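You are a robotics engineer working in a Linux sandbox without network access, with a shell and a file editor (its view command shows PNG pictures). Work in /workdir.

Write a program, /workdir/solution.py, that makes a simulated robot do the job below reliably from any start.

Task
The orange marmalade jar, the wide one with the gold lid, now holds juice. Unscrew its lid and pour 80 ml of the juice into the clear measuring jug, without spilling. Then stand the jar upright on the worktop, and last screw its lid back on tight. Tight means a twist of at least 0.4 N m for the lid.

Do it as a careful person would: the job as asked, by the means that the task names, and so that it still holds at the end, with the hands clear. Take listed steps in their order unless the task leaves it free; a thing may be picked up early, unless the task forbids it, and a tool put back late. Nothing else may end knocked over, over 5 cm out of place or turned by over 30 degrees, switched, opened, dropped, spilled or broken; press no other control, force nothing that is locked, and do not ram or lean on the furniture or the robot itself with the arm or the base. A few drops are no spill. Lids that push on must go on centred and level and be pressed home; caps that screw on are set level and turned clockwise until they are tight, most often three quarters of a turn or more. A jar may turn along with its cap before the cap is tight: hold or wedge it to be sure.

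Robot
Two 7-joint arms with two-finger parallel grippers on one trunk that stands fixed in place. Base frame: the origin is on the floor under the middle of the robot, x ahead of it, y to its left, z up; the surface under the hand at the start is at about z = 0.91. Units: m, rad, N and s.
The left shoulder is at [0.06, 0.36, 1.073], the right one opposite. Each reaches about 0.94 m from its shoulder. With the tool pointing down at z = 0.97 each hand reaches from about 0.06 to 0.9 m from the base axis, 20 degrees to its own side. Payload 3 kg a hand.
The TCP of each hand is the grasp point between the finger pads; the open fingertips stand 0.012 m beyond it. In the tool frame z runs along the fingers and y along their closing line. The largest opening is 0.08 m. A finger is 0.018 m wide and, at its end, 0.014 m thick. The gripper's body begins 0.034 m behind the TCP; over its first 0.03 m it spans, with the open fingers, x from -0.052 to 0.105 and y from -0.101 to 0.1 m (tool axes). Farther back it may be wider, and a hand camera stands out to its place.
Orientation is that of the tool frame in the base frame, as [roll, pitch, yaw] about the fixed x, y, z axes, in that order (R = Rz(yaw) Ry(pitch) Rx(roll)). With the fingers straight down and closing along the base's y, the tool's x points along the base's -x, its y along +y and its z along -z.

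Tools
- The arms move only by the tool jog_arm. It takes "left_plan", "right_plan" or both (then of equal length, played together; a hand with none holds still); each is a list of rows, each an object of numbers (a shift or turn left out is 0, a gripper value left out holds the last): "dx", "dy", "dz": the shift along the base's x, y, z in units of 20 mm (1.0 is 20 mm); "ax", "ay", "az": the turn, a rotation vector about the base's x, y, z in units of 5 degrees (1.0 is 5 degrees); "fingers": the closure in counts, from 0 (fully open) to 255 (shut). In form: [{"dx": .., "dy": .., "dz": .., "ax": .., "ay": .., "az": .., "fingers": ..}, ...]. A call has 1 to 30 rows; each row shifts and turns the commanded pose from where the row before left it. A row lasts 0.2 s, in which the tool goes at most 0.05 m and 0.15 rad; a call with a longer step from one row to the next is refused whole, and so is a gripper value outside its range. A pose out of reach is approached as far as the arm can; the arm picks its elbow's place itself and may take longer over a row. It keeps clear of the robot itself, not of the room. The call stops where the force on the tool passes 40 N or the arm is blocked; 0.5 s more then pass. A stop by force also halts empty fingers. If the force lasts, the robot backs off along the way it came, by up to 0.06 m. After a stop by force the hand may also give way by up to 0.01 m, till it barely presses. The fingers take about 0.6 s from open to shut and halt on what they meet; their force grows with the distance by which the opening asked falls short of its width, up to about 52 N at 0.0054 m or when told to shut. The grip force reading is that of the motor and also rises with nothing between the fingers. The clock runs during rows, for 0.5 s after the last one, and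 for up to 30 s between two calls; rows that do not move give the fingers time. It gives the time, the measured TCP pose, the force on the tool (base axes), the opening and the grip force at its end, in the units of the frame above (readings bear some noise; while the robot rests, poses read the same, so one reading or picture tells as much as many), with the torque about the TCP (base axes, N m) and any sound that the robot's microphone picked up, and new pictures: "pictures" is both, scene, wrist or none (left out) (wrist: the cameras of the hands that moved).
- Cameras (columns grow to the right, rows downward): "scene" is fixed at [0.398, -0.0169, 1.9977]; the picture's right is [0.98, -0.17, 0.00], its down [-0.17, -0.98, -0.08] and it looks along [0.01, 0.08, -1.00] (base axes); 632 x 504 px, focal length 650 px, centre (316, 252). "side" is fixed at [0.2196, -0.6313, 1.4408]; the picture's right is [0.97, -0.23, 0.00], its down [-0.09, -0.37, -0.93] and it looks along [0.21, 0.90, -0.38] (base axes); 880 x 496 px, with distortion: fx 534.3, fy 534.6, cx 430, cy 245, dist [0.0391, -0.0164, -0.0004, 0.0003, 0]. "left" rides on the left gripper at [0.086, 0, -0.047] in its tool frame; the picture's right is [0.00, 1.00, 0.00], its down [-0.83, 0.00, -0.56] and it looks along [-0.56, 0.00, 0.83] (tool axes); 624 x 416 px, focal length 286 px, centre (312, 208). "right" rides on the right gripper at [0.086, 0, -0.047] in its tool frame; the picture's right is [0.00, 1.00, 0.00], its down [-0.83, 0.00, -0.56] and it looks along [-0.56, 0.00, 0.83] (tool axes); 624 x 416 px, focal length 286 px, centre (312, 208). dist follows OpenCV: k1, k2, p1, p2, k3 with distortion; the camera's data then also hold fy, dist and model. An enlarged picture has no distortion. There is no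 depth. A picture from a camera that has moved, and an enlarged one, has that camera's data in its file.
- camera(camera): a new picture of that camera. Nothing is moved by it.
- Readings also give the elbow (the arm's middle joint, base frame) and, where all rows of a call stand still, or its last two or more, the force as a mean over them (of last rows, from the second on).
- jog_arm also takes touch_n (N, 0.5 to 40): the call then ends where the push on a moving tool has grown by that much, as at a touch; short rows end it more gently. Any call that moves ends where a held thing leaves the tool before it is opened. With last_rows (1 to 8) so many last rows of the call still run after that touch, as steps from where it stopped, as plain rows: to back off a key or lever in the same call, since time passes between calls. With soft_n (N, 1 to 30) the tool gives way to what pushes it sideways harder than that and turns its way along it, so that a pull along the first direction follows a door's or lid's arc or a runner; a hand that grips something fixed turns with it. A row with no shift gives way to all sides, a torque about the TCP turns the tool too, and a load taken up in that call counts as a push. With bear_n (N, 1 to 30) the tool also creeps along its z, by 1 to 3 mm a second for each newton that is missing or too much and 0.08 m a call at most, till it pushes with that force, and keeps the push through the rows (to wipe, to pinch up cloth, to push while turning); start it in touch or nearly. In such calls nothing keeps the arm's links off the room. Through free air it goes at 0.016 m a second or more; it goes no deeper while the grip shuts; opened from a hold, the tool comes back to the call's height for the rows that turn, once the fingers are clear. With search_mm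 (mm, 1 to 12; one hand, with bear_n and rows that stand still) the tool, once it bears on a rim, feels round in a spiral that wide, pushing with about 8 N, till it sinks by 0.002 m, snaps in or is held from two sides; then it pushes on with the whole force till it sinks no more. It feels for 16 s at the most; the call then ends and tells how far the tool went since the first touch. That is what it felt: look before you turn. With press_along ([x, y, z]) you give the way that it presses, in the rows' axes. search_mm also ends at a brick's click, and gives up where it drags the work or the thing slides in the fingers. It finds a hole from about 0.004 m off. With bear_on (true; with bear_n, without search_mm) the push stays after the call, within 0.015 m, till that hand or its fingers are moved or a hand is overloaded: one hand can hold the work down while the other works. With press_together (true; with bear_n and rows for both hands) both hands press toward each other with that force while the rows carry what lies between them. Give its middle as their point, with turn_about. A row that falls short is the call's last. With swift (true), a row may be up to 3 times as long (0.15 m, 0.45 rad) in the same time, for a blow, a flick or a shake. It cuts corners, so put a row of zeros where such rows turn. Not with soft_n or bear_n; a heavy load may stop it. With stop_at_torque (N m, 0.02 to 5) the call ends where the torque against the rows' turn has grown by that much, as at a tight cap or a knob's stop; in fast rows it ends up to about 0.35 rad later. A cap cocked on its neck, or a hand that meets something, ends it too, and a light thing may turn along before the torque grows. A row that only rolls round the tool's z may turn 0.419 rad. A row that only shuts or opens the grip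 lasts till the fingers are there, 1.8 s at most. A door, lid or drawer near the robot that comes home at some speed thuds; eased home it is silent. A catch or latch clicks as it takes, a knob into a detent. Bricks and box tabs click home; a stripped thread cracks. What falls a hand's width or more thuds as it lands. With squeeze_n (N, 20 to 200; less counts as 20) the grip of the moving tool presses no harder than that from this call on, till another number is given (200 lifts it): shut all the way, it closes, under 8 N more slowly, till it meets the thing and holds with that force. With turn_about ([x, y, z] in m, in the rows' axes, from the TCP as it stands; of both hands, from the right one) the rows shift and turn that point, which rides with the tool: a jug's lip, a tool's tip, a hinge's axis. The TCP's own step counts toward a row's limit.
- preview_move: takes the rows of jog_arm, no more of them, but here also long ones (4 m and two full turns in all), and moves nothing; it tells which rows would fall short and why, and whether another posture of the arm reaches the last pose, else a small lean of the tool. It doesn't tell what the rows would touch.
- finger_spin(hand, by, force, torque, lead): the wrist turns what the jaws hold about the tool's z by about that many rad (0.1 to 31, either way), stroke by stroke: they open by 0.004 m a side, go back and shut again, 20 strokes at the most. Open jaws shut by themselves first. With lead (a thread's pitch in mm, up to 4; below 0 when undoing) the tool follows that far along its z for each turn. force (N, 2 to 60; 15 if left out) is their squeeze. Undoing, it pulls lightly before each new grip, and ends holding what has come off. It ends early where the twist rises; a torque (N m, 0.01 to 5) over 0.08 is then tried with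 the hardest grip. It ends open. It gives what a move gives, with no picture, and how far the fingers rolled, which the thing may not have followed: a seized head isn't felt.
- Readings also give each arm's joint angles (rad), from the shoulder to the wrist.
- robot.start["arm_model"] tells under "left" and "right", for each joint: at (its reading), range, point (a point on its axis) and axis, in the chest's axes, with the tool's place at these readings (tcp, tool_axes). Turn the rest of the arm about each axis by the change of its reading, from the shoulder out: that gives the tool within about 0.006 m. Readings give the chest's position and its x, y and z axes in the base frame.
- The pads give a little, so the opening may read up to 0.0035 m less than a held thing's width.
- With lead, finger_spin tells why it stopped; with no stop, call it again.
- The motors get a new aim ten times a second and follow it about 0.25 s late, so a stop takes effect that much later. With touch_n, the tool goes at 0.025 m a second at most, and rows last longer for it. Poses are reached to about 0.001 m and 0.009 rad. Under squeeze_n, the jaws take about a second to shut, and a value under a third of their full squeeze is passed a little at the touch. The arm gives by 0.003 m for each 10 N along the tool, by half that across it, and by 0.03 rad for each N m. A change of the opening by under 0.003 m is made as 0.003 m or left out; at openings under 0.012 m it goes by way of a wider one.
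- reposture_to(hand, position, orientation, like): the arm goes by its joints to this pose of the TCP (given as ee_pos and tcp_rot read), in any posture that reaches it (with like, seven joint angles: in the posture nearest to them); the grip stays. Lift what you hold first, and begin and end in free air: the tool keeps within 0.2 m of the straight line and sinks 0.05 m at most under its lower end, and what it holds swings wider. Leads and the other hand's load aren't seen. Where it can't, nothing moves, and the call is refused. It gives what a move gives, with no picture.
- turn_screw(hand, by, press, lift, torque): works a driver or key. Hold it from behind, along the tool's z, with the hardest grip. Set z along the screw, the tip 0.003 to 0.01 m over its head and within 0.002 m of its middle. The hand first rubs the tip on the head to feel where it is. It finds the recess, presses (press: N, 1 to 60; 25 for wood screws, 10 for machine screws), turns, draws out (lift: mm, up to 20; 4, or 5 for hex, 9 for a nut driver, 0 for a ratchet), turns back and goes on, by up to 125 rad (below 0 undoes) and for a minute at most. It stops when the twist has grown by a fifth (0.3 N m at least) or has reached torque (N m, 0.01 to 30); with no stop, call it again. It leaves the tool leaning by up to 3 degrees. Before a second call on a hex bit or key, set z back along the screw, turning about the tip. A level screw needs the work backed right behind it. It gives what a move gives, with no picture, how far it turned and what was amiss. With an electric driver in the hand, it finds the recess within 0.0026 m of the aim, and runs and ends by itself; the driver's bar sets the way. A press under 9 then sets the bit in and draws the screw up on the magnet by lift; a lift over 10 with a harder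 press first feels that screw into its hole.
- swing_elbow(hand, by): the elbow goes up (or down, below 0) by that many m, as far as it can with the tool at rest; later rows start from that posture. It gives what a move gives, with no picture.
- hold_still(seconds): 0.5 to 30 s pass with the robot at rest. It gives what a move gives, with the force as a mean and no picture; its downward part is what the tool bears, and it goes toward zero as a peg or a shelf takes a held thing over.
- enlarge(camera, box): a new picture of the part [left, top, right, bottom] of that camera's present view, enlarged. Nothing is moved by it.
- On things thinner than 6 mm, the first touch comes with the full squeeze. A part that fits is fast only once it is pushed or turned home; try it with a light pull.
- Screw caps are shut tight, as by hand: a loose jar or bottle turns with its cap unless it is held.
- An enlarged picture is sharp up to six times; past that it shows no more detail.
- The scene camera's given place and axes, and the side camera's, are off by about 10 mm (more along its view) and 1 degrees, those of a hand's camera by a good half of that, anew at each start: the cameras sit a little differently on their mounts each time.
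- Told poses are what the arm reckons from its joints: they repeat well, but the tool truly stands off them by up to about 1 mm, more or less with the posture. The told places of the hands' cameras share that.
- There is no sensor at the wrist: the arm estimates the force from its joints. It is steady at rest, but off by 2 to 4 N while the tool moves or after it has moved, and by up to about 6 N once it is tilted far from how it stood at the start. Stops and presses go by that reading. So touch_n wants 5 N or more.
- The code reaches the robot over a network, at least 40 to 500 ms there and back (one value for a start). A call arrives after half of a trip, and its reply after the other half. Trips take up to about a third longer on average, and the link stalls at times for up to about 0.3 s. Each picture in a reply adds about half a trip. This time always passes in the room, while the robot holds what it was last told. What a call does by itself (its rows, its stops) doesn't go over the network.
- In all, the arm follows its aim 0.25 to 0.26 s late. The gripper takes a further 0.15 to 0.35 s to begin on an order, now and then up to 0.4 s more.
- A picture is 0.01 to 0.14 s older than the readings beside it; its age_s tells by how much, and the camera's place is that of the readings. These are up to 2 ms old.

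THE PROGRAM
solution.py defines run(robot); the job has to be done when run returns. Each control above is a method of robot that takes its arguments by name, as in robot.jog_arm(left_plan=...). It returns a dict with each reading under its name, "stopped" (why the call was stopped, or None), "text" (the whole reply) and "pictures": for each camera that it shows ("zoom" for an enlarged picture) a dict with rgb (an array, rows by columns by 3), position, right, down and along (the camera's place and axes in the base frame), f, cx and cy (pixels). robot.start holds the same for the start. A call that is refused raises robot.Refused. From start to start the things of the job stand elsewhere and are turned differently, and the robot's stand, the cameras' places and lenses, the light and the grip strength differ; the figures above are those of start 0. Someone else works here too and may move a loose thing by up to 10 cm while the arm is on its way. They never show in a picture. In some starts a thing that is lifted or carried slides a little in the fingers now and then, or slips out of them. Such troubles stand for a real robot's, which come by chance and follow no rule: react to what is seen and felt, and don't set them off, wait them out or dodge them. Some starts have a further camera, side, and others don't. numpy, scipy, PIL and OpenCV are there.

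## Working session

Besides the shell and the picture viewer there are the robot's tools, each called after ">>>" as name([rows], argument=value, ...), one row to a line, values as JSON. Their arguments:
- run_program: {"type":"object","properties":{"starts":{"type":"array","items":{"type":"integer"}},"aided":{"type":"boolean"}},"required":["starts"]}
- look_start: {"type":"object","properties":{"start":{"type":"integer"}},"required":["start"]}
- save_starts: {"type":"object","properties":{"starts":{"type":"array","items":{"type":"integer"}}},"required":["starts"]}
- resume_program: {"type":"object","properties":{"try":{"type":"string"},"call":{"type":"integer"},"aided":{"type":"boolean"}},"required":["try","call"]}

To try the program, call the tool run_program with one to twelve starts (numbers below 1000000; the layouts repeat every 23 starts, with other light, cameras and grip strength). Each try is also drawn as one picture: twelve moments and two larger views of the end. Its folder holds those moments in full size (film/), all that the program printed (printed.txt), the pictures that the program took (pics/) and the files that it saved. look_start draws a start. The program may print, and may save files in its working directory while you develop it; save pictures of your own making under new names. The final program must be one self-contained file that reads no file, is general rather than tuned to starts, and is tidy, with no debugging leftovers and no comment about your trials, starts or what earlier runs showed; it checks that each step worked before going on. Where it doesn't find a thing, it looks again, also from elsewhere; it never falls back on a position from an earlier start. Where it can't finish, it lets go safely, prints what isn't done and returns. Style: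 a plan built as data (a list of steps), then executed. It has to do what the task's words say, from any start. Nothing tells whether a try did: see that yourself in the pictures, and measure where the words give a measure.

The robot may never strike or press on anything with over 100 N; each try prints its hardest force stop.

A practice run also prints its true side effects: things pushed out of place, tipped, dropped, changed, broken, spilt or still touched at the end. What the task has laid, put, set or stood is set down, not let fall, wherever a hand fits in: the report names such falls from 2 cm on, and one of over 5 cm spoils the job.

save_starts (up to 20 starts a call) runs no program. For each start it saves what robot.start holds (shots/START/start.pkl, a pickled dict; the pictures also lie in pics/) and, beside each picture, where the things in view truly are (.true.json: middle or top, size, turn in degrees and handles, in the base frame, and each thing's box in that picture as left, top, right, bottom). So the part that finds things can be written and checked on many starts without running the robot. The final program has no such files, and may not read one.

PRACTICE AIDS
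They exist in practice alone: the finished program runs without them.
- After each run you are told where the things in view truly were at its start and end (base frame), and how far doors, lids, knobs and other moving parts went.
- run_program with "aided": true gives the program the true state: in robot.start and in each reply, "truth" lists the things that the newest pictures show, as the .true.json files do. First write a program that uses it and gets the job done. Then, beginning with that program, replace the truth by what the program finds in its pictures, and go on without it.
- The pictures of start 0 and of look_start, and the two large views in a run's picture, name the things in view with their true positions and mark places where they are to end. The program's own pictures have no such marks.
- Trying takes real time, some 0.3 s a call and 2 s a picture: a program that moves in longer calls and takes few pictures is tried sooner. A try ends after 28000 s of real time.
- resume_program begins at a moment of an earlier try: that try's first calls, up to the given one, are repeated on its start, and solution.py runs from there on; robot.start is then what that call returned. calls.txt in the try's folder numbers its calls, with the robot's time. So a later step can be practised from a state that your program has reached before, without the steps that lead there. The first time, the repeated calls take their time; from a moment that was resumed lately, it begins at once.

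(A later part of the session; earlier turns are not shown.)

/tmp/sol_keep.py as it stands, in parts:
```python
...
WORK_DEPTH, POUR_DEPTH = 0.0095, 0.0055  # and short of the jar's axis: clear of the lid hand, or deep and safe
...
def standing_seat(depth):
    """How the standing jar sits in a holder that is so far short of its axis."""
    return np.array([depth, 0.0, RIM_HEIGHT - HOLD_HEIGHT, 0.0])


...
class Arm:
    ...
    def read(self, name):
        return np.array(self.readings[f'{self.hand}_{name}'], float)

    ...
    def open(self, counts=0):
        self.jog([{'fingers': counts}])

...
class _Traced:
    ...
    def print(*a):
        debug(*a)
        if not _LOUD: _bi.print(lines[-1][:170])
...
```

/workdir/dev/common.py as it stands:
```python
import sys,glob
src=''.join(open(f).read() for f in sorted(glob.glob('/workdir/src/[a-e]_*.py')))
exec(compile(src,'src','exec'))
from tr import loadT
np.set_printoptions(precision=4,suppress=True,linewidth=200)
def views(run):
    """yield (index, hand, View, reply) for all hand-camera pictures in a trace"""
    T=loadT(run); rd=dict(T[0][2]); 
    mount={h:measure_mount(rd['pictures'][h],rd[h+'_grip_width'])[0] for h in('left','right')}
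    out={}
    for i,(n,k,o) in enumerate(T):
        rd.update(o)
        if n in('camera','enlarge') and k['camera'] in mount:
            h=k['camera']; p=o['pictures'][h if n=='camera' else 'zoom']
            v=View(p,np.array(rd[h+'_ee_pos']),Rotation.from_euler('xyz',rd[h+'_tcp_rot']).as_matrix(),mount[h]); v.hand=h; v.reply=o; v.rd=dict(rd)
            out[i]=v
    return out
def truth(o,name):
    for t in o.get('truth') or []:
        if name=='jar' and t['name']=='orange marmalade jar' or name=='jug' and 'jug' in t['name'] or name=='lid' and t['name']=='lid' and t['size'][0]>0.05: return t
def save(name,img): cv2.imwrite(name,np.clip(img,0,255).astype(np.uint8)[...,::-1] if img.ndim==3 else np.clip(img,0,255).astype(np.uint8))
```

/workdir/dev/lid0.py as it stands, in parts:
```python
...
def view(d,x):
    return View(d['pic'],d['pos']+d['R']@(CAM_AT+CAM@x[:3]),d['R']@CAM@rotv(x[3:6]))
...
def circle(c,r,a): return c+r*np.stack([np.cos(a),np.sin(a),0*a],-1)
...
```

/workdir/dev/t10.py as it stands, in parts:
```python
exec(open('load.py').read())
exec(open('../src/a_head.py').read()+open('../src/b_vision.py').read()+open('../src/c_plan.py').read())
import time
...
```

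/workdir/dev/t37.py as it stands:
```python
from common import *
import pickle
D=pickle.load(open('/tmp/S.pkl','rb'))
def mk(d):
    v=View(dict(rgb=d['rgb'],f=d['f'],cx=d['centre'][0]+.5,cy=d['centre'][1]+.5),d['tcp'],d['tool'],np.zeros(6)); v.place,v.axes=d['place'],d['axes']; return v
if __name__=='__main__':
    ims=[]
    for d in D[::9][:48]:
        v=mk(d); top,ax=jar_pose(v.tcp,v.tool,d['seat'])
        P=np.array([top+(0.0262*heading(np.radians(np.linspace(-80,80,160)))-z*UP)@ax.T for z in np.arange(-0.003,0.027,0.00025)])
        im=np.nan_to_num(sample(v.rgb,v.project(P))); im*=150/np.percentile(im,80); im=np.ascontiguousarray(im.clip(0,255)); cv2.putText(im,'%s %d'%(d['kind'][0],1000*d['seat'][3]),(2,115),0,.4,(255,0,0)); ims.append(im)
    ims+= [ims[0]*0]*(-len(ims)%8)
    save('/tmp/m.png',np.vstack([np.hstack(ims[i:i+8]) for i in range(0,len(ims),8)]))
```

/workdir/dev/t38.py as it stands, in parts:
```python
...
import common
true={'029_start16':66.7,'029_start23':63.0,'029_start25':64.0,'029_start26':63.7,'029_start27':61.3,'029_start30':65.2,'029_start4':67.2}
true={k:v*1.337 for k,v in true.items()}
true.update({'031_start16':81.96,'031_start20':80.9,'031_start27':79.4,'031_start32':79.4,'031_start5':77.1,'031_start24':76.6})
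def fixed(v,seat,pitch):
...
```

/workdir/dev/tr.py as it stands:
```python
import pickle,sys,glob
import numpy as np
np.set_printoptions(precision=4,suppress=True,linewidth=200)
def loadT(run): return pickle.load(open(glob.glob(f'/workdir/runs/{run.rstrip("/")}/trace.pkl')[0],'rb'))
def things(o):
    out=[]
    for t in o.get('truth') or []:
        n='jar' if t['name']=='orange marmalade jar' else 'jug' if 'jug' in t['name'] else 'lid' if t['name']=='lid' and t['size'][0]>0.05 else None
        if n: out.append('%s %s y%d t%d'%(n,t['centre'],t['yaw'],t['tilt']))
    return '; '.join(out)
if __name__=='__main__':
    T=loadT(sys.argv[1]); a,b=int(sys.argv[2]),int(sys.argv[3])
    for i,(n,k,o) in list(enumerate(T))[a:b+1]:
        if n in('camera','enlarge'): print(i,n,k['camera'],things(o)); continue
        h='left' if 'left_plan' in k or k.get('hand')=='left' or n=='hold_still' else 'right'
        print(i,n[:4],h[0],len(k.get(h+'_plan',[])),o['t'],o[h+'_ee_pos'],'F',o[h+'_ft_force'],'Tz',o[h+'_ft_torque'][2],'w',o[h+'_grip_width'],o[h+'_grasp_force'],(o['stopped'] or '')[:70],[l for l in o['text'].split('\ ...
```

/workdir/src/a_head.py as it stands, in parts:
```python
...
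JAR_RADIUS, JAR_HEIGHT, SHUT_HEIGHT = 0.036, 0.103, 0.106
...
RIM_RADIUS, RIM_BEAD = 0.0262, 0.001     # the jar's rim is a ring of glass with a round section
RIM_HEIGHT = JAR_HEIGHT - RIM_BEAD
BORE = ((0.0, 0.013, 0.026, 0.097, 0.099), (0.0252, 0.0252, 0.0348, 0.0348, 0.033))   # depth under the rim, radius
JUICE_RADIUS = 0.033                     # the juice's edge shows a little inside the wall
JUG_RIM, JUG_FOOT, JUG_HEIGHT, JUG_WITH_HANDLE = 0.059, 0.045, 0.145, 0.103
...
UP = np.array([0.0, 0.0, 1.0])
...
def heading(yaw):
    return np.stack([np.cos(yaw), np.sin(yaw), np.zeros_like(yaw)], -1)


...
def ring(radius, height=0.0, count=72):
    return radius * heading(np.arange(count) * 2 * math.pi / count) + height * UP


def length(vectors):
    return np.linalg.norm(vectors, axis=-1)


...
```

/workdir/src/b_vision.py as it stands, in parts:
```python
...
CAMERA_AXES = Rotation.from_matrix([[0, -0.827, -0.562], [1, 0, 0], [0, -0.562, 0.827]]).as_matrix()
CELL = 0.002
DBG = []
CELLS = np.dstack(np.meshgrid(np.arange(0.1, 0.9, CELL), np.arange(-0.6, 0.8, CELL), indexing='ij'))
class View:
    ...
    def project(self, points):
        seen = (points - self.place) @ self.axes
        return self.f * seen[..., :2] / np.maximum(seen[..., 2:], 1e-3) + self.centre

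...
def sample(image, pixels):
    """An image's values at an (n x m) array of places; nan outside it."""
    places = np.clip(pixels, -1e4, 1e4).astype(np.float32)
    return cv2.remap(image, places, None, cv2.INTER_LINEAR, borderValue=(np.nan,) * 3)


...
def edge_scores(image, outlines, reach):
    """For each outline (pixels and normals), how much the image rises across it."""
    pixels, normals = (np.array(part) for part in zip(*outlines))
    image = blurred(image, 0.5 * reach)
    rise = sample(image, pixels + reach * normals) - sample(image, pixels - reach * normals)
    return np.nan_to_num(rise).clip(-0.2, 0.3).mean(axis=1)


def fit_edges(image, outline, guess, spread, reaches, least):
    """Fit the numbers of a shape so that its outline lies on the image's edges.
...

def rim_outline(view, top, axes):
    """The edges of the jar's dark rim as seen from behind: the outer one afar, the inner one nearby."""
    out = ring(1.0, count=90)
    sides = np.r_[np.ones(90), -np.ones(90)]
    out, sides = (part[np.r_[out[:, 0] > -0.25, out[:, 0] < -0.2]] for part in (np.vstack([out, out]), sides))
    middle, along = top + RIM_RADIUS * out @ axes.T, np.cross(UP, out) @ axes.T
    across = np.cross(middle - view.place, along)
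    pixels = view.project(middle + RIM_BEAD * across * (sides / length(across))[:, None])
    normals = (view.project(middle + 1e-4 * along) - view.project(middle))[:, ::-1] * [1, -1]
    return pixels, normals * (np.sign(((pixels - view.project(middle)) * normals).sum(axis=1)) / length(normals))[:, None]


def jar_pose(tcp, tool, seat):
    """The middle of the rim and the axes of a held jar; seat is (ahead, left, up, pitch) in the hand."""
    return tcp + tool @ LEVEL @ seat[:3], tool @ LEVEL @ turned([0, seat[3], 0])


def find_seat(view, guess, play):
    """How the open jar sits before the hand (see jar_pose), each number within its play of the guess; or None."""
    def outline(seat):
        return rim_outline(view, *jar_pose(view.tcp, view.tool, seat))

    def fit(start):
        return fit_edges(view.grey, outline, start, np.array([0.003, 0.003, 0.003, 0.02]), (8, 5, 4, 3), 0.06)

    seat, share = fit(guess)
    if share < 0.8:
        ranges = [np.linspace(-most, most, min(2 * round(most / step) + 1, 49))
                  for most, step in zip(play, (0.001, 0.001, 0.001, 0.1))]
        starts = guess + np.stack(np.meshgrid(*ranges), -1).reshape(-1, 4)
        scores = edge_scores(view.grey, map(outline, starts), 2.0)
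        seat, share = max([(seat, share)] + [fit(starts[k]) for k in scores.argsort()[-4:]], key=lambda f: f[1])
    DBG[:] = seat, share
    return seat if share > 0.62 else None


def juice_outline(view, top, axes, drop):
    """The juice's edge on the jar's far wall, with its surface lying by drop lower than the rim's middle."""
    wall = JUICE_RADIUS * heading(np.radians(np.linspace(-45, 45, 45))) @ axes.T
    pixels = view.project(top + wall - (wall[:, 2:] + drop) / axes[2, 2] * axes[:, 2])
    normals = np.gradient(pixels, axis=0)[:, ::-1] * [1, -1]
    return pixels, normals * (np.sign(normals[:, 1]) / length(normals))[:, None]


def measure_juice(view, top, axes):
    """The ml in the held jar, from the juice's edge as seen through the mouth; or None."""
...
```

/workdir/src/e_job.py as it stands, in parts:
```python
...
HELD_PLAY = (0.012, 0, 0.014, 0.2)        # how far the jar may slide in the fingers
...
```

```bash
cd /workdir/dev; cat > t39.py <<'E'
from t37 import *
import time
def fit(v,start,reaches,soft=None):
    ol=lambda s: rim_outline(v,*jar_pose(v.tcp,v.tool,s))
    return fit_edges(v.grey,ol,start,np.array([.003,.003,.003,.02]),reaches,0.06)
def prof(v,s):
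    out=[]
    for dp in np.arange(-.06,.061,.02):
        s0=s+dp*np.array([-.014,0,.026,1])
        a,sh=fit(v,s0,(2,2,2))
        sc=edge_scores(v.grey,[rim_outline(v,*jar_pose(v.tcp,v.tool,a))],1.5)[0]
        out.append('%d:%.2f/%.3f'%(1000*a[3],sh,sc))
    return ' '.join(out)
for run,ks in (('031_start6',(108,135,153,257,260,269,277)),('031_start24',(63,73,100,107)),('029_start27',(79,81,99)),('029_start16',None),('031_start20',None)):
    for d in D:
        if d['run']==run and (d['k'] in ks if ks else d['kind']=='gauge'):
            print(run[-7:],d['k'],d['kind'][0],int(1000*d['seat'][3]),'|',prof(mk(d),d['seat']))
E
python3 t39.py
```

```text
_start6 108 g 8 | -16:0.74/0.220 4:0.79/0.231 7:0.82/0.237 8:0.82/0.236 9:0.82/0.236 11:0.79/0.236 13:0.79/0.236
_start6 135 g -151 | -208:0.73/0.228 -178:0.71/0.183 -157:0.71/0.216 -152:0.71/0.220 -147:0.71/0.221 -141:0.73/0.226 -139:0.70/0.228
_start6 153 g -164 | -210:0.68/0.224 -204:0.70/0.223 -171:0.70/0.183 -152:0.74/0.216 -149:0.70/0.221 -144:0.71/0.228 -140:0.70/0.230
_start6 257 j -171 | -208:0.70/0.202 -203:0.67/0.201 -183:0.70/0.174 -156:0.66/0.192 -148:0.68/0.199 -146:0.70/0.201 -141:0.71/0.207
_start6 260 g -153 | -205:0.71/0.225 -174:0.68/0.182 -157:0.66/0.213 -153:0.66/0.219 -148:0.66/0.225 -146:0.65/0.227 -137:0.68/0.237
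_start6 269 g -199 | -242:0.58/0.164 -216:0.70/0.224 -211:0.71/0.223 -182:0.70/0.181 -176:0.70/0.179 -154:0.63/0.211 -144:0.70/0.223
_start6 277 o -145 | -182:0.65/0.167 -171:0.67/0.182 -150:0.75/0.206 -149:0.72/0.207 -147:0.73/0.208 -145:0.74/0.209 -105:0.51/0.166
start24 63 s -3 | -31:0.58/0.130 -28:0.57/0.135 -15:0.68/0.193 -9:0.62/0.193 5:0.66/0.197 9:0.62/0.196 15:0.62/0.188
start24 73 g -15 | -51:0.48/0.171 -17:0.68/0.204 -17:0.68/0.204 -15:0.70/0.204 6:0.80/0.235 8:0.82/0.235 10:0.82/0.235
start24 100 g -13 | -42:0.60/0.177 -16:0.66/0.203 -14:0.67/0.201 -13:0.66/0.202 7:0.79/0.225 9:0.80/0.225 12:0.79/0.224
start24 107 o 6 | -31:0.57/0.158 -7:0.61/0.188 6:0.78/0.226 7:0.77/0.226 9:0.76/0.225 11:0.77/0.225 12:0.79/0.226
start27 79 g 18 | 7:0.83/0.255 13:0.87/0.263 17:0.90/0.266 18:0.88/0.266 19:0.89/0.268 20:0.89/0.269 24:0.80/0.267
start27 81 j 33 | -16:0.48/0.194 28:0.73/0.264 31:0.75/0.261 33:0.77/0.259 36:0.75/0.255 38:0.73/0.250 46:0.72/0.242
start27 99 j 35 | 8:0.61/0.184 11:0.57/0.180 32:0.72/0.237 34:0.73/0.237 39:0.70/0.227 40:0.70/0.225 45:0.76/0.222
start16 64 g 12 | -2:0.74/0.236 -1:0.75/0.238 11:0.89/0.281 12:0.89/0.281 13:0.89/0.281 14:0.88/0.281 15:0.89/0.281
start16 69 g 12 | -22:0.70/0.227 10:0.87/0.280 11:0.89/0.280 13:0.90/0.281 14:0.90/0.281 15:0.90/0.281 16:0.89/0.281
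start16 78 g 12 | -22:0.68/0.227 -1:0.72/0.227 10:0.88/0.274 12:0.88/0.274 13:0.89/0.273 14:0.90/0.274 16:0.90/0.274
start16 87 g -1 | -51:0.61/0.196 -12:0.77/0.229 -11:0.76/0.228 0:0.87/0.269 2:0.85/0.273 5:0.85/0.275 8:0.84/0.276
start16 96 g -2 | -54:0.58/0.190 -14:0.79/0.229 -3:0.77/0.264 -1:0.85/0.269 3:0.85/0.273 6:0.84/0.275 8:0.82/0.276
start20 103 g 20 | -14:0.59/0.210 16:0.87/0.273 18:0.88/0.274 20:0.88/0.275 22:0.89/0.279 24:0.89/0.279 28:0.89/0.282
start20 108 g 23 | -15:0.66/0.195 18:0.89/0.271 20:0.91/0.272 22:0.91/0.273 25:0.90/0.275 27:0.89/0.275 29:0.89/0.276
start20 117 g 15 | -41:0.57/0.186 10:0.88/0.272 13:0.89/0.274 14:0.89/0.275 16:0.89/0.276 17:0.89/0.277 19:0.89/0.278
start20 126 g 9 | -51:0.58/0.178 5:0.87/0.257 8:0.87/0.258 12:0.87/0.260 13:0.87/0.261 15:0.86/0.263 17:0.86/0.263
start20 135 g 10 | -26:0.66/0.213 7:0.88/0.256 9:0.88/0.259 10:0.88/0.260 12:0.88/0.260 14:0.87/0.261 16:0.86/0.262
```

```bash
cd /workdir; python3 - <<'E'
f='src/b_vision.py'; s=open(f).read()
a=s.index("def find_seat"); b=s.index("def juice_outline")
s=s[:a]+'''def find_seat(view, guess, play):
    """How the open jar sits before the hand (see jar_pose), each number within its play of the guess; or None."""
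    def outline(seat):
        return rim_outline(view, *jar_pose(view.tcp, view.tool, seat))

    def fit(start, reaches=(8, 5, 4, 3)):
        return fit_edges(view.grey, outline, start, np.array([0.003, 0.003, 0.003, 0.02]), reaches, 0.06)

    seat, share = fit(guess)
    if share < 0.8:
        ranges = [np.linspace(-most, most, min(2 * round(most / step) + 1, 49))
                  for most, step in zip(play, (0.001, 0.001, 0.001, 0.1))]
        starts = guess + np.stack(np.meshgrid(*ranges), -1).reshape(-1, 4)
        scores = edge_scores(view.grey, map(outline, starts), 2.0)
        seat, share = max([(seat, share)] + [fit(starts[k]) for k in scores.argsort()[-4:]], key=lambda f: f[1])
    DBG[:] = seat, share
    if share < 0.56:
        return None
    seats = [fit(seat + steps * WIDER_RIM, (2, 2, 2))[0] for steps in range(4)]
    return fit(seats[edge_scores(view.grey, map(outline, seats), 1.5).argmax()], (2, 2, 2))[0]


'''+s[b:]
s=s.replace("CELL = 0.002\n","WIDER_RIM = np.array([-0.00028, 0.0, 0.00052, 0.02])   # a change of seat that only widens the rim's picture\nCELL = 0.002\n")
open(f,'w').write(s)
E
cd dev; cat > t40.py <<'E'
from t37 import *
import common,time
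from multiprocessing import Pool
def one(run):
    ds=[d for d in D if d['run']==run]; seat=standing_seat(POUR_DEPTH); out=[]
    for d in ds:
        v=mk(d)
        if d['kind']=='stand': seat=standing_seat(POUR_DEPTH if d is ds[0] else WORK_DEPTH)
        t=time.process_time(); s=find_seat(v,seat,HELD_PLAY); sh=common.DBG[1]; t=time.process_time()-t
        if s is None: out.append((d['k'],d['kind'],d['seat'],None,sh,None,t)); continue
        seat=s; out.append((d['k'],d['kind'],d['seat'],s,sh,measure_juice(v,*jar_pose(v.tcp,v.tool,s)) if d['kind']=='gauge' else None,t))
    return run,out
if __name__=='__main__':
    true={'029_start16':66.7,'029_start23':63.0,'029_start25':64.0,'029_start26':63.7,'029_start27':61.3,'029_start30':65.2,'029_start4':67.2}
    true={k:v*1.337 for k,v in true.items()}
    true.update({'031_start16':81.96,'031_start20':80.9,'031_start27':79.4,'031_start32':79.4,'031_start5':77.1,'031_start24':76.6,'031_start6':76.3})
    R=Pool(2).map(one,sorted({d['run'] for d in D if d['run']>='028'})); sh=[];E=[];T=[]
    for run,out in R:
        g=[o for o in out if o[1]=='gauge' and o[3] is not None]; sh+=[o[4] for o in out]; T+=[o[6] for o in out]
        e=g[1][5]-g[-1][5]-true[run] if run in true else np.nan; E.append(e)
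        print(run,'err %.1f'%e,' '.join('%s%s'%(o[1][0],'X' if o[3] is None else int(1000*o[3][3])) for o in out[:24]))
    print(np.sort(sh)[:15],np.nanmean(E),np.nanstd(E),np.percentile(T,[50,90,100]))
E
OMP_NUM_THREADS=1 python3 t40.py
```

```text
028_start10 err nan s32 g20 j17 g17 j14 g20 j15 g19 o23 s10
028_start16 err nan s7 g10 j-4 g-2 j1 g-3 j1 g-5 j0 g-4 o-10 s7
028_start20 err nan s25 g20 j23 g23 j14 g-5 j-4 g-4 j-6 g-4 o-4 s21
028_start5 err nan s8 g6 j4 g7 j5 g6 j8 g7 o9 s0
028_start6 err nan s9 g4 j10 g10 j3 g5 j7 g6 j11 g7 j8 g7 o9 s10
028_start8 err nan s12 g8 j13 g9 j10 g7 j11 g8 j11 g9 o8 s4
029_start16 err 0.0 s10 g12 j12 g13 j14 g12 j15 g1 j5 g2 o-4 s4
029_start23 err -0.5 s36 g18 j22 g19 j28 g19 j22 g19 j21 g18 o11 s17
029_start25 err -1.8 s0 g6 j5 g8 j8 g7 j7 g8 j7 g8 o2 s-4
029_start26 err -0.0 s9 g8 j12 g10 j18 g8 j13 g7 j8 g7 o7 s17
029_start27 err -0.9 s19 g19 j20 g18 j35 g16 j24 g16 j34 g14 j29 g14 j25 g15 j21 g13 j24 g14 j20 j16 g14 o15 s17
029_start30 err -0.8 s3 g6 j8 g8 j17 g5 j15 g6 j12 g6 o3 s-2
029_start4 err -2.8 s7 g6 j8 g10 j8 g9 j11 g9 j11 g9 o9 s6
031_start16 err -1.2 s7 g9 j0 g0 j4 g0 j5 g0 j4 g0 o-2 s1
031_start20 err -1.7 s25 g21 j22 g24 j24 g15 j11 g12 j10 g10 o16 s21
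031_start24 err 1.2 s-11 g6 j4 g7 j1 g11 j-20 g9 j-5 g7 o8 s-1
031_start27 err 0.1 s21 g22 j23 g22 j39 g20 j33 g19 j26 g18 o17 s22
031_start31 err nan s22
031_start32 err -1.0 s7 g43 j12 g9 j8 g8 j12 g9 j11 g8 j11 g9 g11 o10 s8
031_start5 err 1.9 s7 g6 j4 g-27 j-29 g-28 j-23 g-28 o-27 s5
031_start6 err -3.1 s13 g9 j12 g8 j8 g-47 j-44 g-46 j-46 g-148 j-139 g-147 j-146 g-149 j-143 g-145 j-143 g-148 j-144 j-143 g-148 j-144 g-145 j-144
[0.6522 0.6739 0.6848 0.6848 0.6848 0.6957 0.7065 0.7174 0.7174 0.7283 0.7283 0.7391 0.7391 0.7391 0.7391] -0.7522051128358304 1.328600567302379 [0.3042 1.1372 1.2914]
```

```bash
cd /workdir/dev; cat > t41.py <<'E'
exec(open('t39.py').read().split("for run,ks")[0])
for run,idx in (('031_start32',(1,3)),('029_start4',(3,-3)),('031_start24',(6,)),('031_start27',(4,))):
    ds=[d for d in D if d['run']==run]
    for i in idx:
        d=ds[i]; print(run[-7:],d['k'],d['kind'][0],int(1000*d['seat'][3]),'|',prof(mk(d),d['seat']))
d=[d for d in D if d['run']=='031_start32'][1]; v=mk(d); im=cv2.resize(v.rgb,None,fx=2,fy=2,interpolation=cv2.INTER_CUBIC)
for s,c in ((d['seat'],(0,255,0)),(find_seat(v,d['seat'],HELD_PLAY),(255,0,0))):
    for q in rim_outline(v,*jar_pose(v.tcp,v.tool,s))[0]: cv2.circle(im,tuple(np.round(2*q+.5).astype(int)),1,c,-1)
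save('/tmp/m.png',im[300:832,250:1000])
E
python3 t41.py
```

```text
start32 83 g 40 | 0:0.54/0.127 14:0.58/0.137 40:0.67/0.184 42:0.66/0.185 47:0.66/0.172 50:0.67/0.165 60:0.57/0.161
start32 88 g 6 | -50:0.54/0.149 -3:0.74/0.231 1:0.72/0.224 3:0.74/0.223 13:0.76/0.240 15:0.76/0.238 18:0.73/0.235
_start4 83 g 9 | -12:0.78/0.238 -9:0.79/0.239 9:0.92/0.293 10:0.92/0.293 11:0.92/0.294 13:0.90/0.295 14:0.91/0.296
_start4 110 g -9 | -16:0.72/0.236 -14:0.70/0.236 -12:0.73/0.236 -10:0.73/0.234 9:0.89/0.279 10:0.89/0.279 12:0.88/0.279
start24 84 j -19 | -37:0.61/0.166 -34:0.61/0.175 -22:0.67/0.182 -20:0.71/0.180 3:0.75/0.175 10:0.75/0.178 10:0.74/0.177
start27 91 j 37 | -1:0.51/0.174 25:0.66/0.210 33:0.64/0.212 38:0.65/0.229 40:0.70/0.228 41:0.71/0.226 43:0.73/0.230
```

View /tmp/m.png

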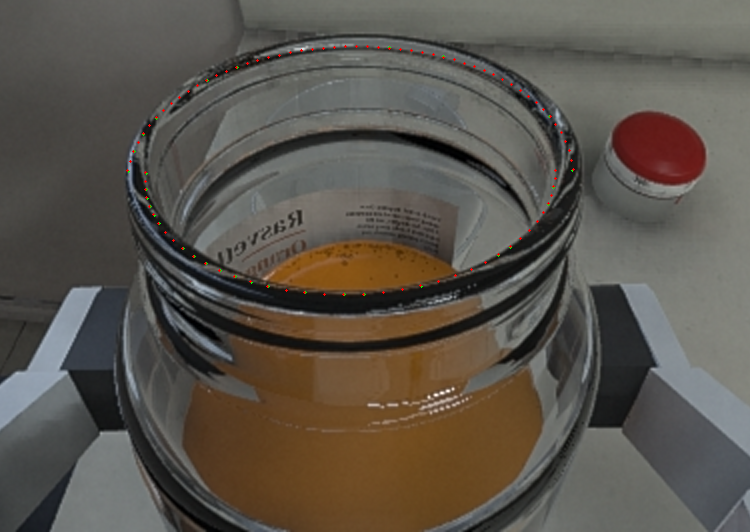

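```bash
cd /workdir; python3 - <<'E'
f='src/b_vision.py'; s=open(f).read()
a=s.index("def find_seat"); b=s.index("def juice_outline")
s=s[:a]+'''def find_seat(view, guess, play):
    """How the open jar sits before the hand (see jar_pose), each number within its play of the guess; or None.

    The glass shows many lines side by side, so fits from several starts compete.
    """
    def outline(seat):
        return rim_outline(view, *jar_pose(view.tcp, view.tool, seat))

    def best_fit(starts, searches=((3, 3), (8, 5, 4, 3))):
        fits = [fit_edges(view.grey, outline, start, np.array([0.003, 0.003, 0.003, 0.02]), reaches, 0.06)
                for start in starts for reaches in searches]
        return fits[edge_scores(view.grey, (outline(seat) for seat, _ in fits), 1.5).argmax()]

    seat, share = best_fit([guess])
    if share < 0.8:
        ranges = [np.linspace(-most, most, min(2 * round(most / step) + 1, 49))
                  for most, step in zip(play, (0.001, 0.001, 0.001, 0.1))]
        starts = guess + np.stack(np.meshgrid(*ranges), -1).reshape(-1, 4)
        scores = edge_scores(view.grey, map(outline, starts), 2.0)
        seat, share = best_fit([seat, *starts[scores.argsort()[-4:]]])
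    DBG[:] = seat, share
    if share < 0.58:
        return None
    for starts in (np.outer(range(4), WIDER_RIM), [0]):
        seat = best_fit(seat + np.array(starts), [(2, 2, 2)])[0] if len(starts) > 1 else best_fit([seat], [(2, 2, 2)])[0]
    return seat


'''+s[b:]
s=s.replace('''    for starts in (np.outer(range(4), WIDER_RIM), [0]):
        seat = best_fit(seat + np.array(starts), [(2, 2, 2)])[0] if len(starts) > 1 else best_fit([seat], [(2, 2, 2)])[0]
    return seat
''','''    return best_fit(seat + np.outer(range(4), WIDER_RIM), [(2, 2, 2, 2, 2)])[0]
''')
open(f,'w').write(s)
E
sed -i 's/0.0348, 0.0348, 0.033))/0.035, 0.035, 0.033))/' src/a_head.py; cd dev; OMP_NUM_THREADS=1 python3 t40.py
```

```text
028_start10 err nan s17 g20 j18 g17 j16 g19 j17 g19 o23 s14
028_start16 err nan s9 g10 j-4 g1 j4 g2 j5 g-2 j4 g2 o-7 s7
028_start20 err nan s25 g25 j28 g29 j14 g0 j-2 g-4 j-7 g-4 o-4 s26
028_start5 err nan s8 g6 j8 g11 j11 g5 j9 g10 o13 s4
028_start6 err nan s12 g4 j16 g15 j1 g7 j6 g7 j7 g8 j6 g11 o13 s9
028_start8 err nan s16 g8 j17 g13 j12 g12 j12 g10 j11 g11 o11 s8
029_start16 err -0.3 s12 g14 j13 g16 j19 g14 j18 g7 j9 g9 o-4 s4
029_start23 err 0.4 s20 g19 j22 g19 j27 g19 j22 g19 j21 g18 o13 s23
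029_start25 err -1.4 s6 g7 j6 g10 j12 g9 j10 g10 j8 g11 o0 s4
029_start26 err 0.3 s12 g9 j16 g10 j17 g11 j17 g10 j9 g10 o10 s17
029_start27 err 0.1 s20 g18 j20 g21 j31 g16 j26 g16 j33 g15 j28 g17 j25 g14 j21 g14 j24 g15 j20 j16 g15 o15 s18
029_start30 err -0.5 s11 g12 j14 g11 j22 g10 j16 g10 j16 g9 o2 s1
029_start4 err -2.3 s10 g6 j7 g15 j13 g11 j16 g12 j15 g12 o12 s5
031_start16 err -0.4 s7 g8 j0 g0 j9 g0 j7 g0 j7 g0 o2 s6
031_start20 err -2.1 s30 g28 j22 g27 j23 g19 j12 g17 j10 g16 o19 s26
031_start24 err 2.4 s5 g7 j5 g9 j1 g9 j-22 g8 j-22 g6 o12 s0
031_start27 err 0.8 s22 g24 j24 g25 j40 g19 j33 g20 j28 g19 o17 s24
031_start31 err nan s25
031_start32 err -0.4 s7 g6 j13 g13 j11 g12 j14 g10 j12 g10 j12 g10 g13 o10 s8
031_start5 err 3.4 s10 g8 j9 g-20 j-22 g-26 j-23 g-27 o-23 s9
031_start6 err 11.1 s13 g9 j16 g8 j11 g-48 j-32 g-40 j-38 g-207 j-133 g-208 j-143 g-208 j-138 g-208 j-136 g-204 j-144 j-139 g-139 j-136 g-139 j-139
[0.6304 0.6522 0.663  0.6739 0.6739 0.6848 0.6957 0.6957 0.6957 0.7065 0.7174 0.7283 0.7283 0.7283 0.7391] 0.7961601919418797 3.218433144789315 [0.4178 1.587  1.7272]
```

```bash
cd /workdir/dev; cat > t42.py <<'E'
from t37 import *
# mean picture of the jar, warped to a nominal view by way of a cylinder through the rim
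def strip(v,seat,lo,hi,zs):
    top,ax=jar_pose(v.tcp,v.tool,seat)
    P=np.array([top+(0.0262*heading(np.radians(np.linspace(lo,hi,200)))-z*UP)@ax.T for z in zs])
    g=sample(v.grey,v.project(P)); return g-np.nanpercentile(v.grey,70)
zs=np.arange(-0.004,0.026,0.0001)
groups=[[(mk(d),d['seat']) for d in D if d['run'][:3] in('029','028') and d['kind']=='gauge' and abs(d['seat'][3]-.012)<.01],
 [(mk(d),find_seat(mk(d),np.array([.0024,.0001,.0452,-.139]),(0,0,0,0)) if 0 else np.array([.0023,.0001,.0453,-.140])) for d in D if d['run']=='031_start6' and d['kind'] in('jug','other') and d['seat'][3]<-.12],
 [(mk(d),d['seat']) for d in D if d['run']=='031_start24' and d['kind']=='other']]
print([len(g) for g in groups])
rows=[]
for g in groups:
    rows.append(np.hstack([np.nanmean([strip(v,s,lo,hi,zs) for v,s in g],0) for lo,hi in((-80,80),(110,250))]))
im=np.nan_to_num(np.hstack(rows)); im=np.exp(im)*170
for z in range(0,26,5): im[40+10*z,:6]=255
save('/tmp/m.png',cv2.resize(im,None,fx=1.2,fy=1.6))
E
python3 t42.py 2>/dev/null
```

```text
[44, 17, 1]
```

View /tmp/m.png

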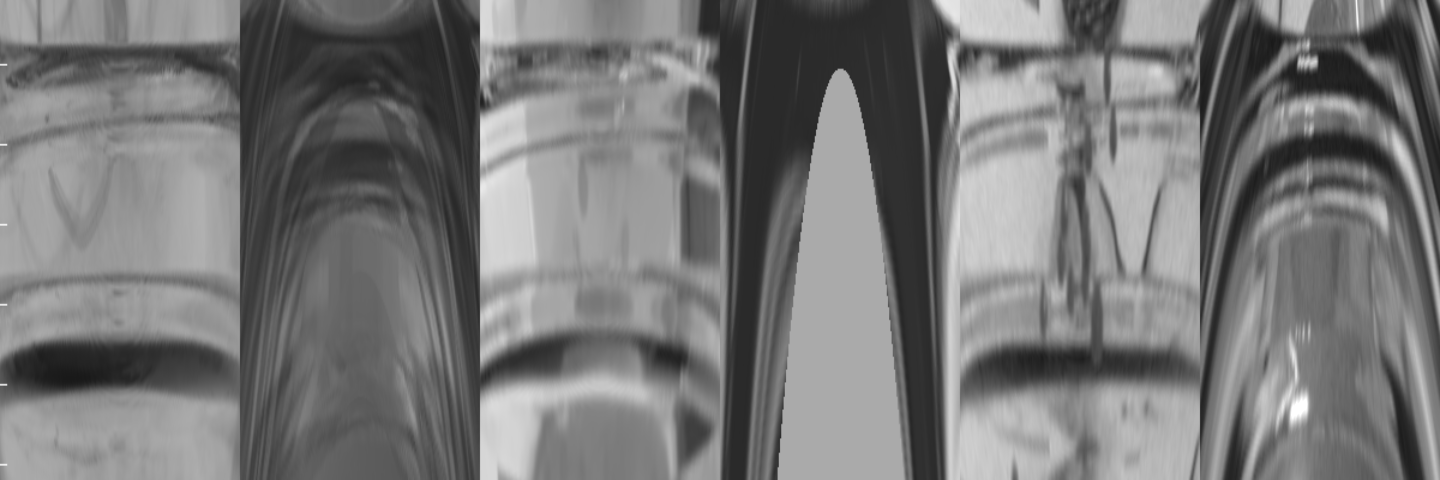

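```bash
cd /workdir/dev; cat > t43.py <<'E'
from t37 import *
def neck(v,seat,r,z,half=55):
    top,ax=jar_pose(v.tcp,v.tool,seat)
    px=v.project(top+(r*heading(np.radians(np.linspace(-half,half,30)))-z*UP)@ax.T)
    n=np.gradient(px,axis=0)[:,::-1]*[1,-1]
    return px,-n*(np.sign(n[:,1])/length(n))[:,None]
G={'nom':[(d,d['seat']) for d in D if d['run'][:3] in('029','028') and d['kind'] in('gauge','stand') and -.002<d['seat'][3]<.025 and d['seat'][2]>.044],
 'slid':[(d,np.array([.0023,.0001,.0453,-.140])) for d in D if d['run']=='031_start6' and d['seat'][3]<-.12],
 'mid':[(d,np.array([.0051,.0001,.0453,-.042])) for d in D if d['run']=='031_start6' and -.06<d['seat'][3]<-.03],
 'low':[(d,d['seat']) for d in D if d['run']=='031_start24' and d['kind']=='other']}
for g,items in G.items():
    R=[]
    for d,s in items:
        v=mk(d); p,sh=fit_edges(v.grey,lambda p:neck(v,s,*p),[0.0275,0.0182],np.array([.003,.003]),(4,3,2),0.06)
        q=[fit_edges(v.grey,lambda p:neck(v,s,r,p[0]),[0.0172+(r-.0262)*.72],np.array([.003]),(4,3,2),0.06)[0][0] for r in(.0262,.0275,.029)]
        R.append([*p,sh/1000,*q])
    R=np.array(R)*1000; print(g,len(R),np.median(R,0).round(2),(np.percentile(R,84,0)-np.percentile(R,16,0)).round(2)/2)
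E
python3 t43.py
```

```text
nom 69 [26.51 17.79  1.   17.5  18.61 19.84] [0.5   0.655 0.035 0.19  0.175 0.15 ]
slid 32 [24.24 14.76  1.   16.9  18.27 19.79] [0.345 0.445 0.    0.07  0.125 0.085]
mid 4 [24.87 15.87  0.83 17.19 18.42 19.8 ] [0.16  0.19  0.175 0.03  0.095 0.175]
low 1 [26.37 17.92  0.93 17.77 18.81 20.09] [0. 0. 0. 0. 0. 0.]
```

```bash
cd /workdir; python3 - <<'E'
f='src/b_vision.py'; s=open(f).read()
a=s.index("def rim_outline"); b=s.index("def jar_pose")
s=s[:a]+'''def upward_normals(pixels):
    """The unit normals of an arc that runs across the picture, towards its top."""
    normals = np.gradient(pixels, axis=0)[:, ::-1] * [1, -1]
    return -normals * (np.sign(normals[:, 1]) / length(normals))[:, None]


def rim_outline(view, top, axes):
    """The open jar's edges as seen from behind: the dark rim's outer one afar, its inner one nearby,
    and the upper one of the dark band that the shoulder makes on the far wall.
    """
    out = ring(1.0, count=90)
    sides = np.r_[np.ones(90), -np.ones(90)]
    out, sides = (part[np.r_[out[:, 0] > -0.25, out[:, 0] < -0.2]] for part in (np.vstack([out, out]), sides))
    middle, along = top + RIM_RADIUS * out @ axes.T, np.cross(UP, out) @ axes.T
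    across = np.cross(middle - view.place, along)
    pixels = view.project(middle + RIM_BEAD * across * (sides / length(across))[:, None])
    normals = (view.project(middle + 1e-4 * along) - view.project(middle))[:, ::-1] * [1, -1]
    normals *= (np.sign(((pixels - view.project(middle)) * normals).sum(axis=1)) / length(normals))[:, None]
    band = view.project(top + (BAND_RADIUS * heading(np.linspace(-0.55, 0.55, 24)) - BAND_DEPTH * UP) @ axes.T)
    return np.vstack([pixels, band]), np.vstack([normals, upward_normals(band)])


'''+s[b:]
s=s.replace('''    normals = np.gradient(pixels, axis=0)[:, ::-1] * [1, -1]
    return pixels, normals * (np.sign(normals[:, 1]) / length(normals))[:, None]
''','''    return pixels, -upward_normals(pixels)
''')
open(f,'w').write(s)
f='src/a_head.py'; s=open(f).read()
s=s.replace("RIM_HEIGHT = JAR_HEIGHT - RIM_BEAD\n","RIM_HEIGHT = JAR_HEIGHT - RIM_BEAD\nBAND_RADIUS, BAND_DEPTH = 0.029, 0.0197  # where the glass bends out to the shoulder, under the rim\n")
open(f,'w').write(s)
E
cd dev; OMP_NUM_THREADS=1 python3 t40.py
```

```text
028_start10 err nan s22 g23 j17 g18 j13 g16 j13 g18 o28 s17
028_start16 err nan s8 g9 j-6 g-4 j19 g-5 j-5 g-8 j-7 g-7 o-7 s10
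028_start20 err nan s29 g26 j24 g25 j10 g-2 j-8 g-2 j-3 g-2 o1 s27
028_start5 err nan s12 g15 j-4 g11 j17 g10 j4 g10 o12 s5
028_start6 err nan s13 g12 j13 g11 j1 g8 j74 g8 j5 g7 j6 g8 o13 s12
028_start8 err nan s12 g10 j8 g10 j15 g8 j5 g8 j4 g6 o7 s7
029_start16 err 1.6 s11 g12 j10 g10 j15 g10 j7 g0 j-2 g-1 o0 s6
029_start23 err 0.6 s23 g21 j18 g18 j31 g17 j17 g17 j15 g17 o15 s23
029_start25 err -0.6 s8 g9 j6 g8 j19 g7 j-3 g7 j0 g7 o8 s5
029_start26 err 0.4 s13 g11 j10 g11 j33 g10 j6 g8 j-9 g9 o12 s15
029_start27 err 0.1 s19 g18 j7 g18 j39 g16 j22 g15 j14 g15 j14 g14 j8 g14 j10 g14 j13 g13 j13 j12 g13 o15 s15
029_start30 err 0.2 s8 g11 j4 g10 j25 g7 j12 g7 j5 g6 o4 s0
029_start4 err -2.0 s13 g14 j11 g14 j12 g10 j6 g11 j5 g10 o13 s10
031_start16 err -0.0 s6 g6 j-2 g-1 j-2 g-2 j-3 g0 j-3 g-1 o-1 s4
031_start20 err -1.1 s30 g27 j24 g25 j19 g14 j6 g12 j10 g11 o22 s27
031_start24 err 2.1 s16 g11 j-4 g7 j3 g8 j37 g8 j-3 g7 o12 s14
031_start27 err 0.8 s15 g19 j7 g19 j41 g18 j22 g17 j18 g17 o16 s30
031_start31 err nan s23
031_start32 err 0.1 s12 g14 j13 g17 j15 g12 j9 g12 j6 g11 j9 g10 g12 o14 s12
031_start5 err 2.4 s12 g15 j-4 g-24 j-19 g-26 j-31 g-25 o-23 s16
031_start6 err -4.1 s-2 g14 j13 g12 j16 g-47 j-51 g-46 j-51 g-138 j-139 g-137 j-146 g-138 j-147 g-138 j-145 g-137 j-145 j-137 g-138 j-142 g-138 j-143
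[0.6034 0.6293 0.6379 0.6379 0.6466 0.6466 0.6638 0.6638 0.6724 0.6724 0.6724 0.6724 0.6897 0.6897 0.6983] 0.0383454422198091 1.607514849672522 [0.5461 2.0629 2.4052]
```

```bash
cd /workdir/dev; cat > t44.py <<'E'
from t37 import *
from multiprocessing import Pool
def one(run):
    ds=[d for d in D if d['run']==run]; seat=standing_seat(POUR_DEPTH); out=[]
    for d in ds:
        v=mk(d)
        if d['kind']=='stand': seat=standing_seat(POUR_DEPTH if d is ds[0] else WORK_DEPTH)
        s=find_seat(v,seat,HELD_PLAY)
        if s is None: out.append((d['kind'][0],-1,0)); continue
        (p,n),(q,_)=(rim_outline(v,*jar_pose(v.tcp,v.tool,x)) for x in(seat,s))
        sc=edge_scores(v.grey,[rim_outline(v,*jar_pose(v.tcp,v.tool,x)) for x in(seat,s)],2.0)
        if d['kind']!='stand': out.append((d['kind'][0],abs(((p-q)*n).sum(1)).mean(),sc[0]/sc[1]))
        if d['kind']!='jug': seat=s
    return run,out
R=Pool(2).map(one,sorted({d['run'] for d in D if d['run']>='027'}))
A=[(round(o[1],1),round(o[2],2),o[0],run[1:3]+run[9:]) for run,out in R for o in out]; A.sort(reverse=True)
print(len(A)); print([(float(a),float(b),c,d) for a,b,c,d in A[:30]]); print(np.percentile([a[0] for a in A],[50,90]))
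E
OMP_NUM_THREADS=1 python3 t44.py
```

```text
388
[(16.1, 0.09000000357627869, 'g', '3124'), (13.5, 0.1599999964237213, 'g', '315'), (13.3, 0.12999999523162842, 'g', '285'), (10.6, -0.36000001430511475, 'j', '2716'), (10.4, 0.03999999910593033, 'j', '276'), (9.9, -0.3499999940395355, 'j', '274'), (9.1, 0.03999999910593033, 'o', '2710'), (8.0, -0.20999999344348907, 'j', '2712'), (7.3, 0.029999999329447746, 'g', '316'), (7.0, -0.07999999821186066, 'j', '2717'), (6.6, 0.07000000029802322, 'j', '273'), (6.1, 0.019999999552965164, 'j', '2710'), (5.5, -0.1599999964237213, 'j', '2715'), (5.3, 0.699999988079071, 'j', '2717'), (4.5, 0.10999999940395355, 'g', '2710'), (4.4, 0.3199999928474426, 'o', '3120'), (4.3, 0.8399999737739563, 'j', '286'), (4.1, 0.7699999809265137, 'j', '276'), (4.0, 0.6000000238418579, 'g', '316'), (4.0, 0.5299999713897705, 'g', '276'), (3.8, 0.8199999928474426, 'j', '3124'), (3.2, -0.019999999552965164, 'j', '278'), (2.4, 0.7599999904632568, 'o', '2810'), (2.4, 0.7400000095367432, 'g', '316'), (2.1, 0.4300000071525574, 'g', '3120'), (2.1, -0.15000000596046448, 'j', '2720'), (2.0, 0.5400000214576721, 'j', '2715'), (2.0, 0.5299999713897705, 'j', '2715'), (2.0, 0.5299999713897705, 'j', '2715'), (2.0, 0.5199999809265137, 'j', '2715')]
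[0.2 1.6]
```

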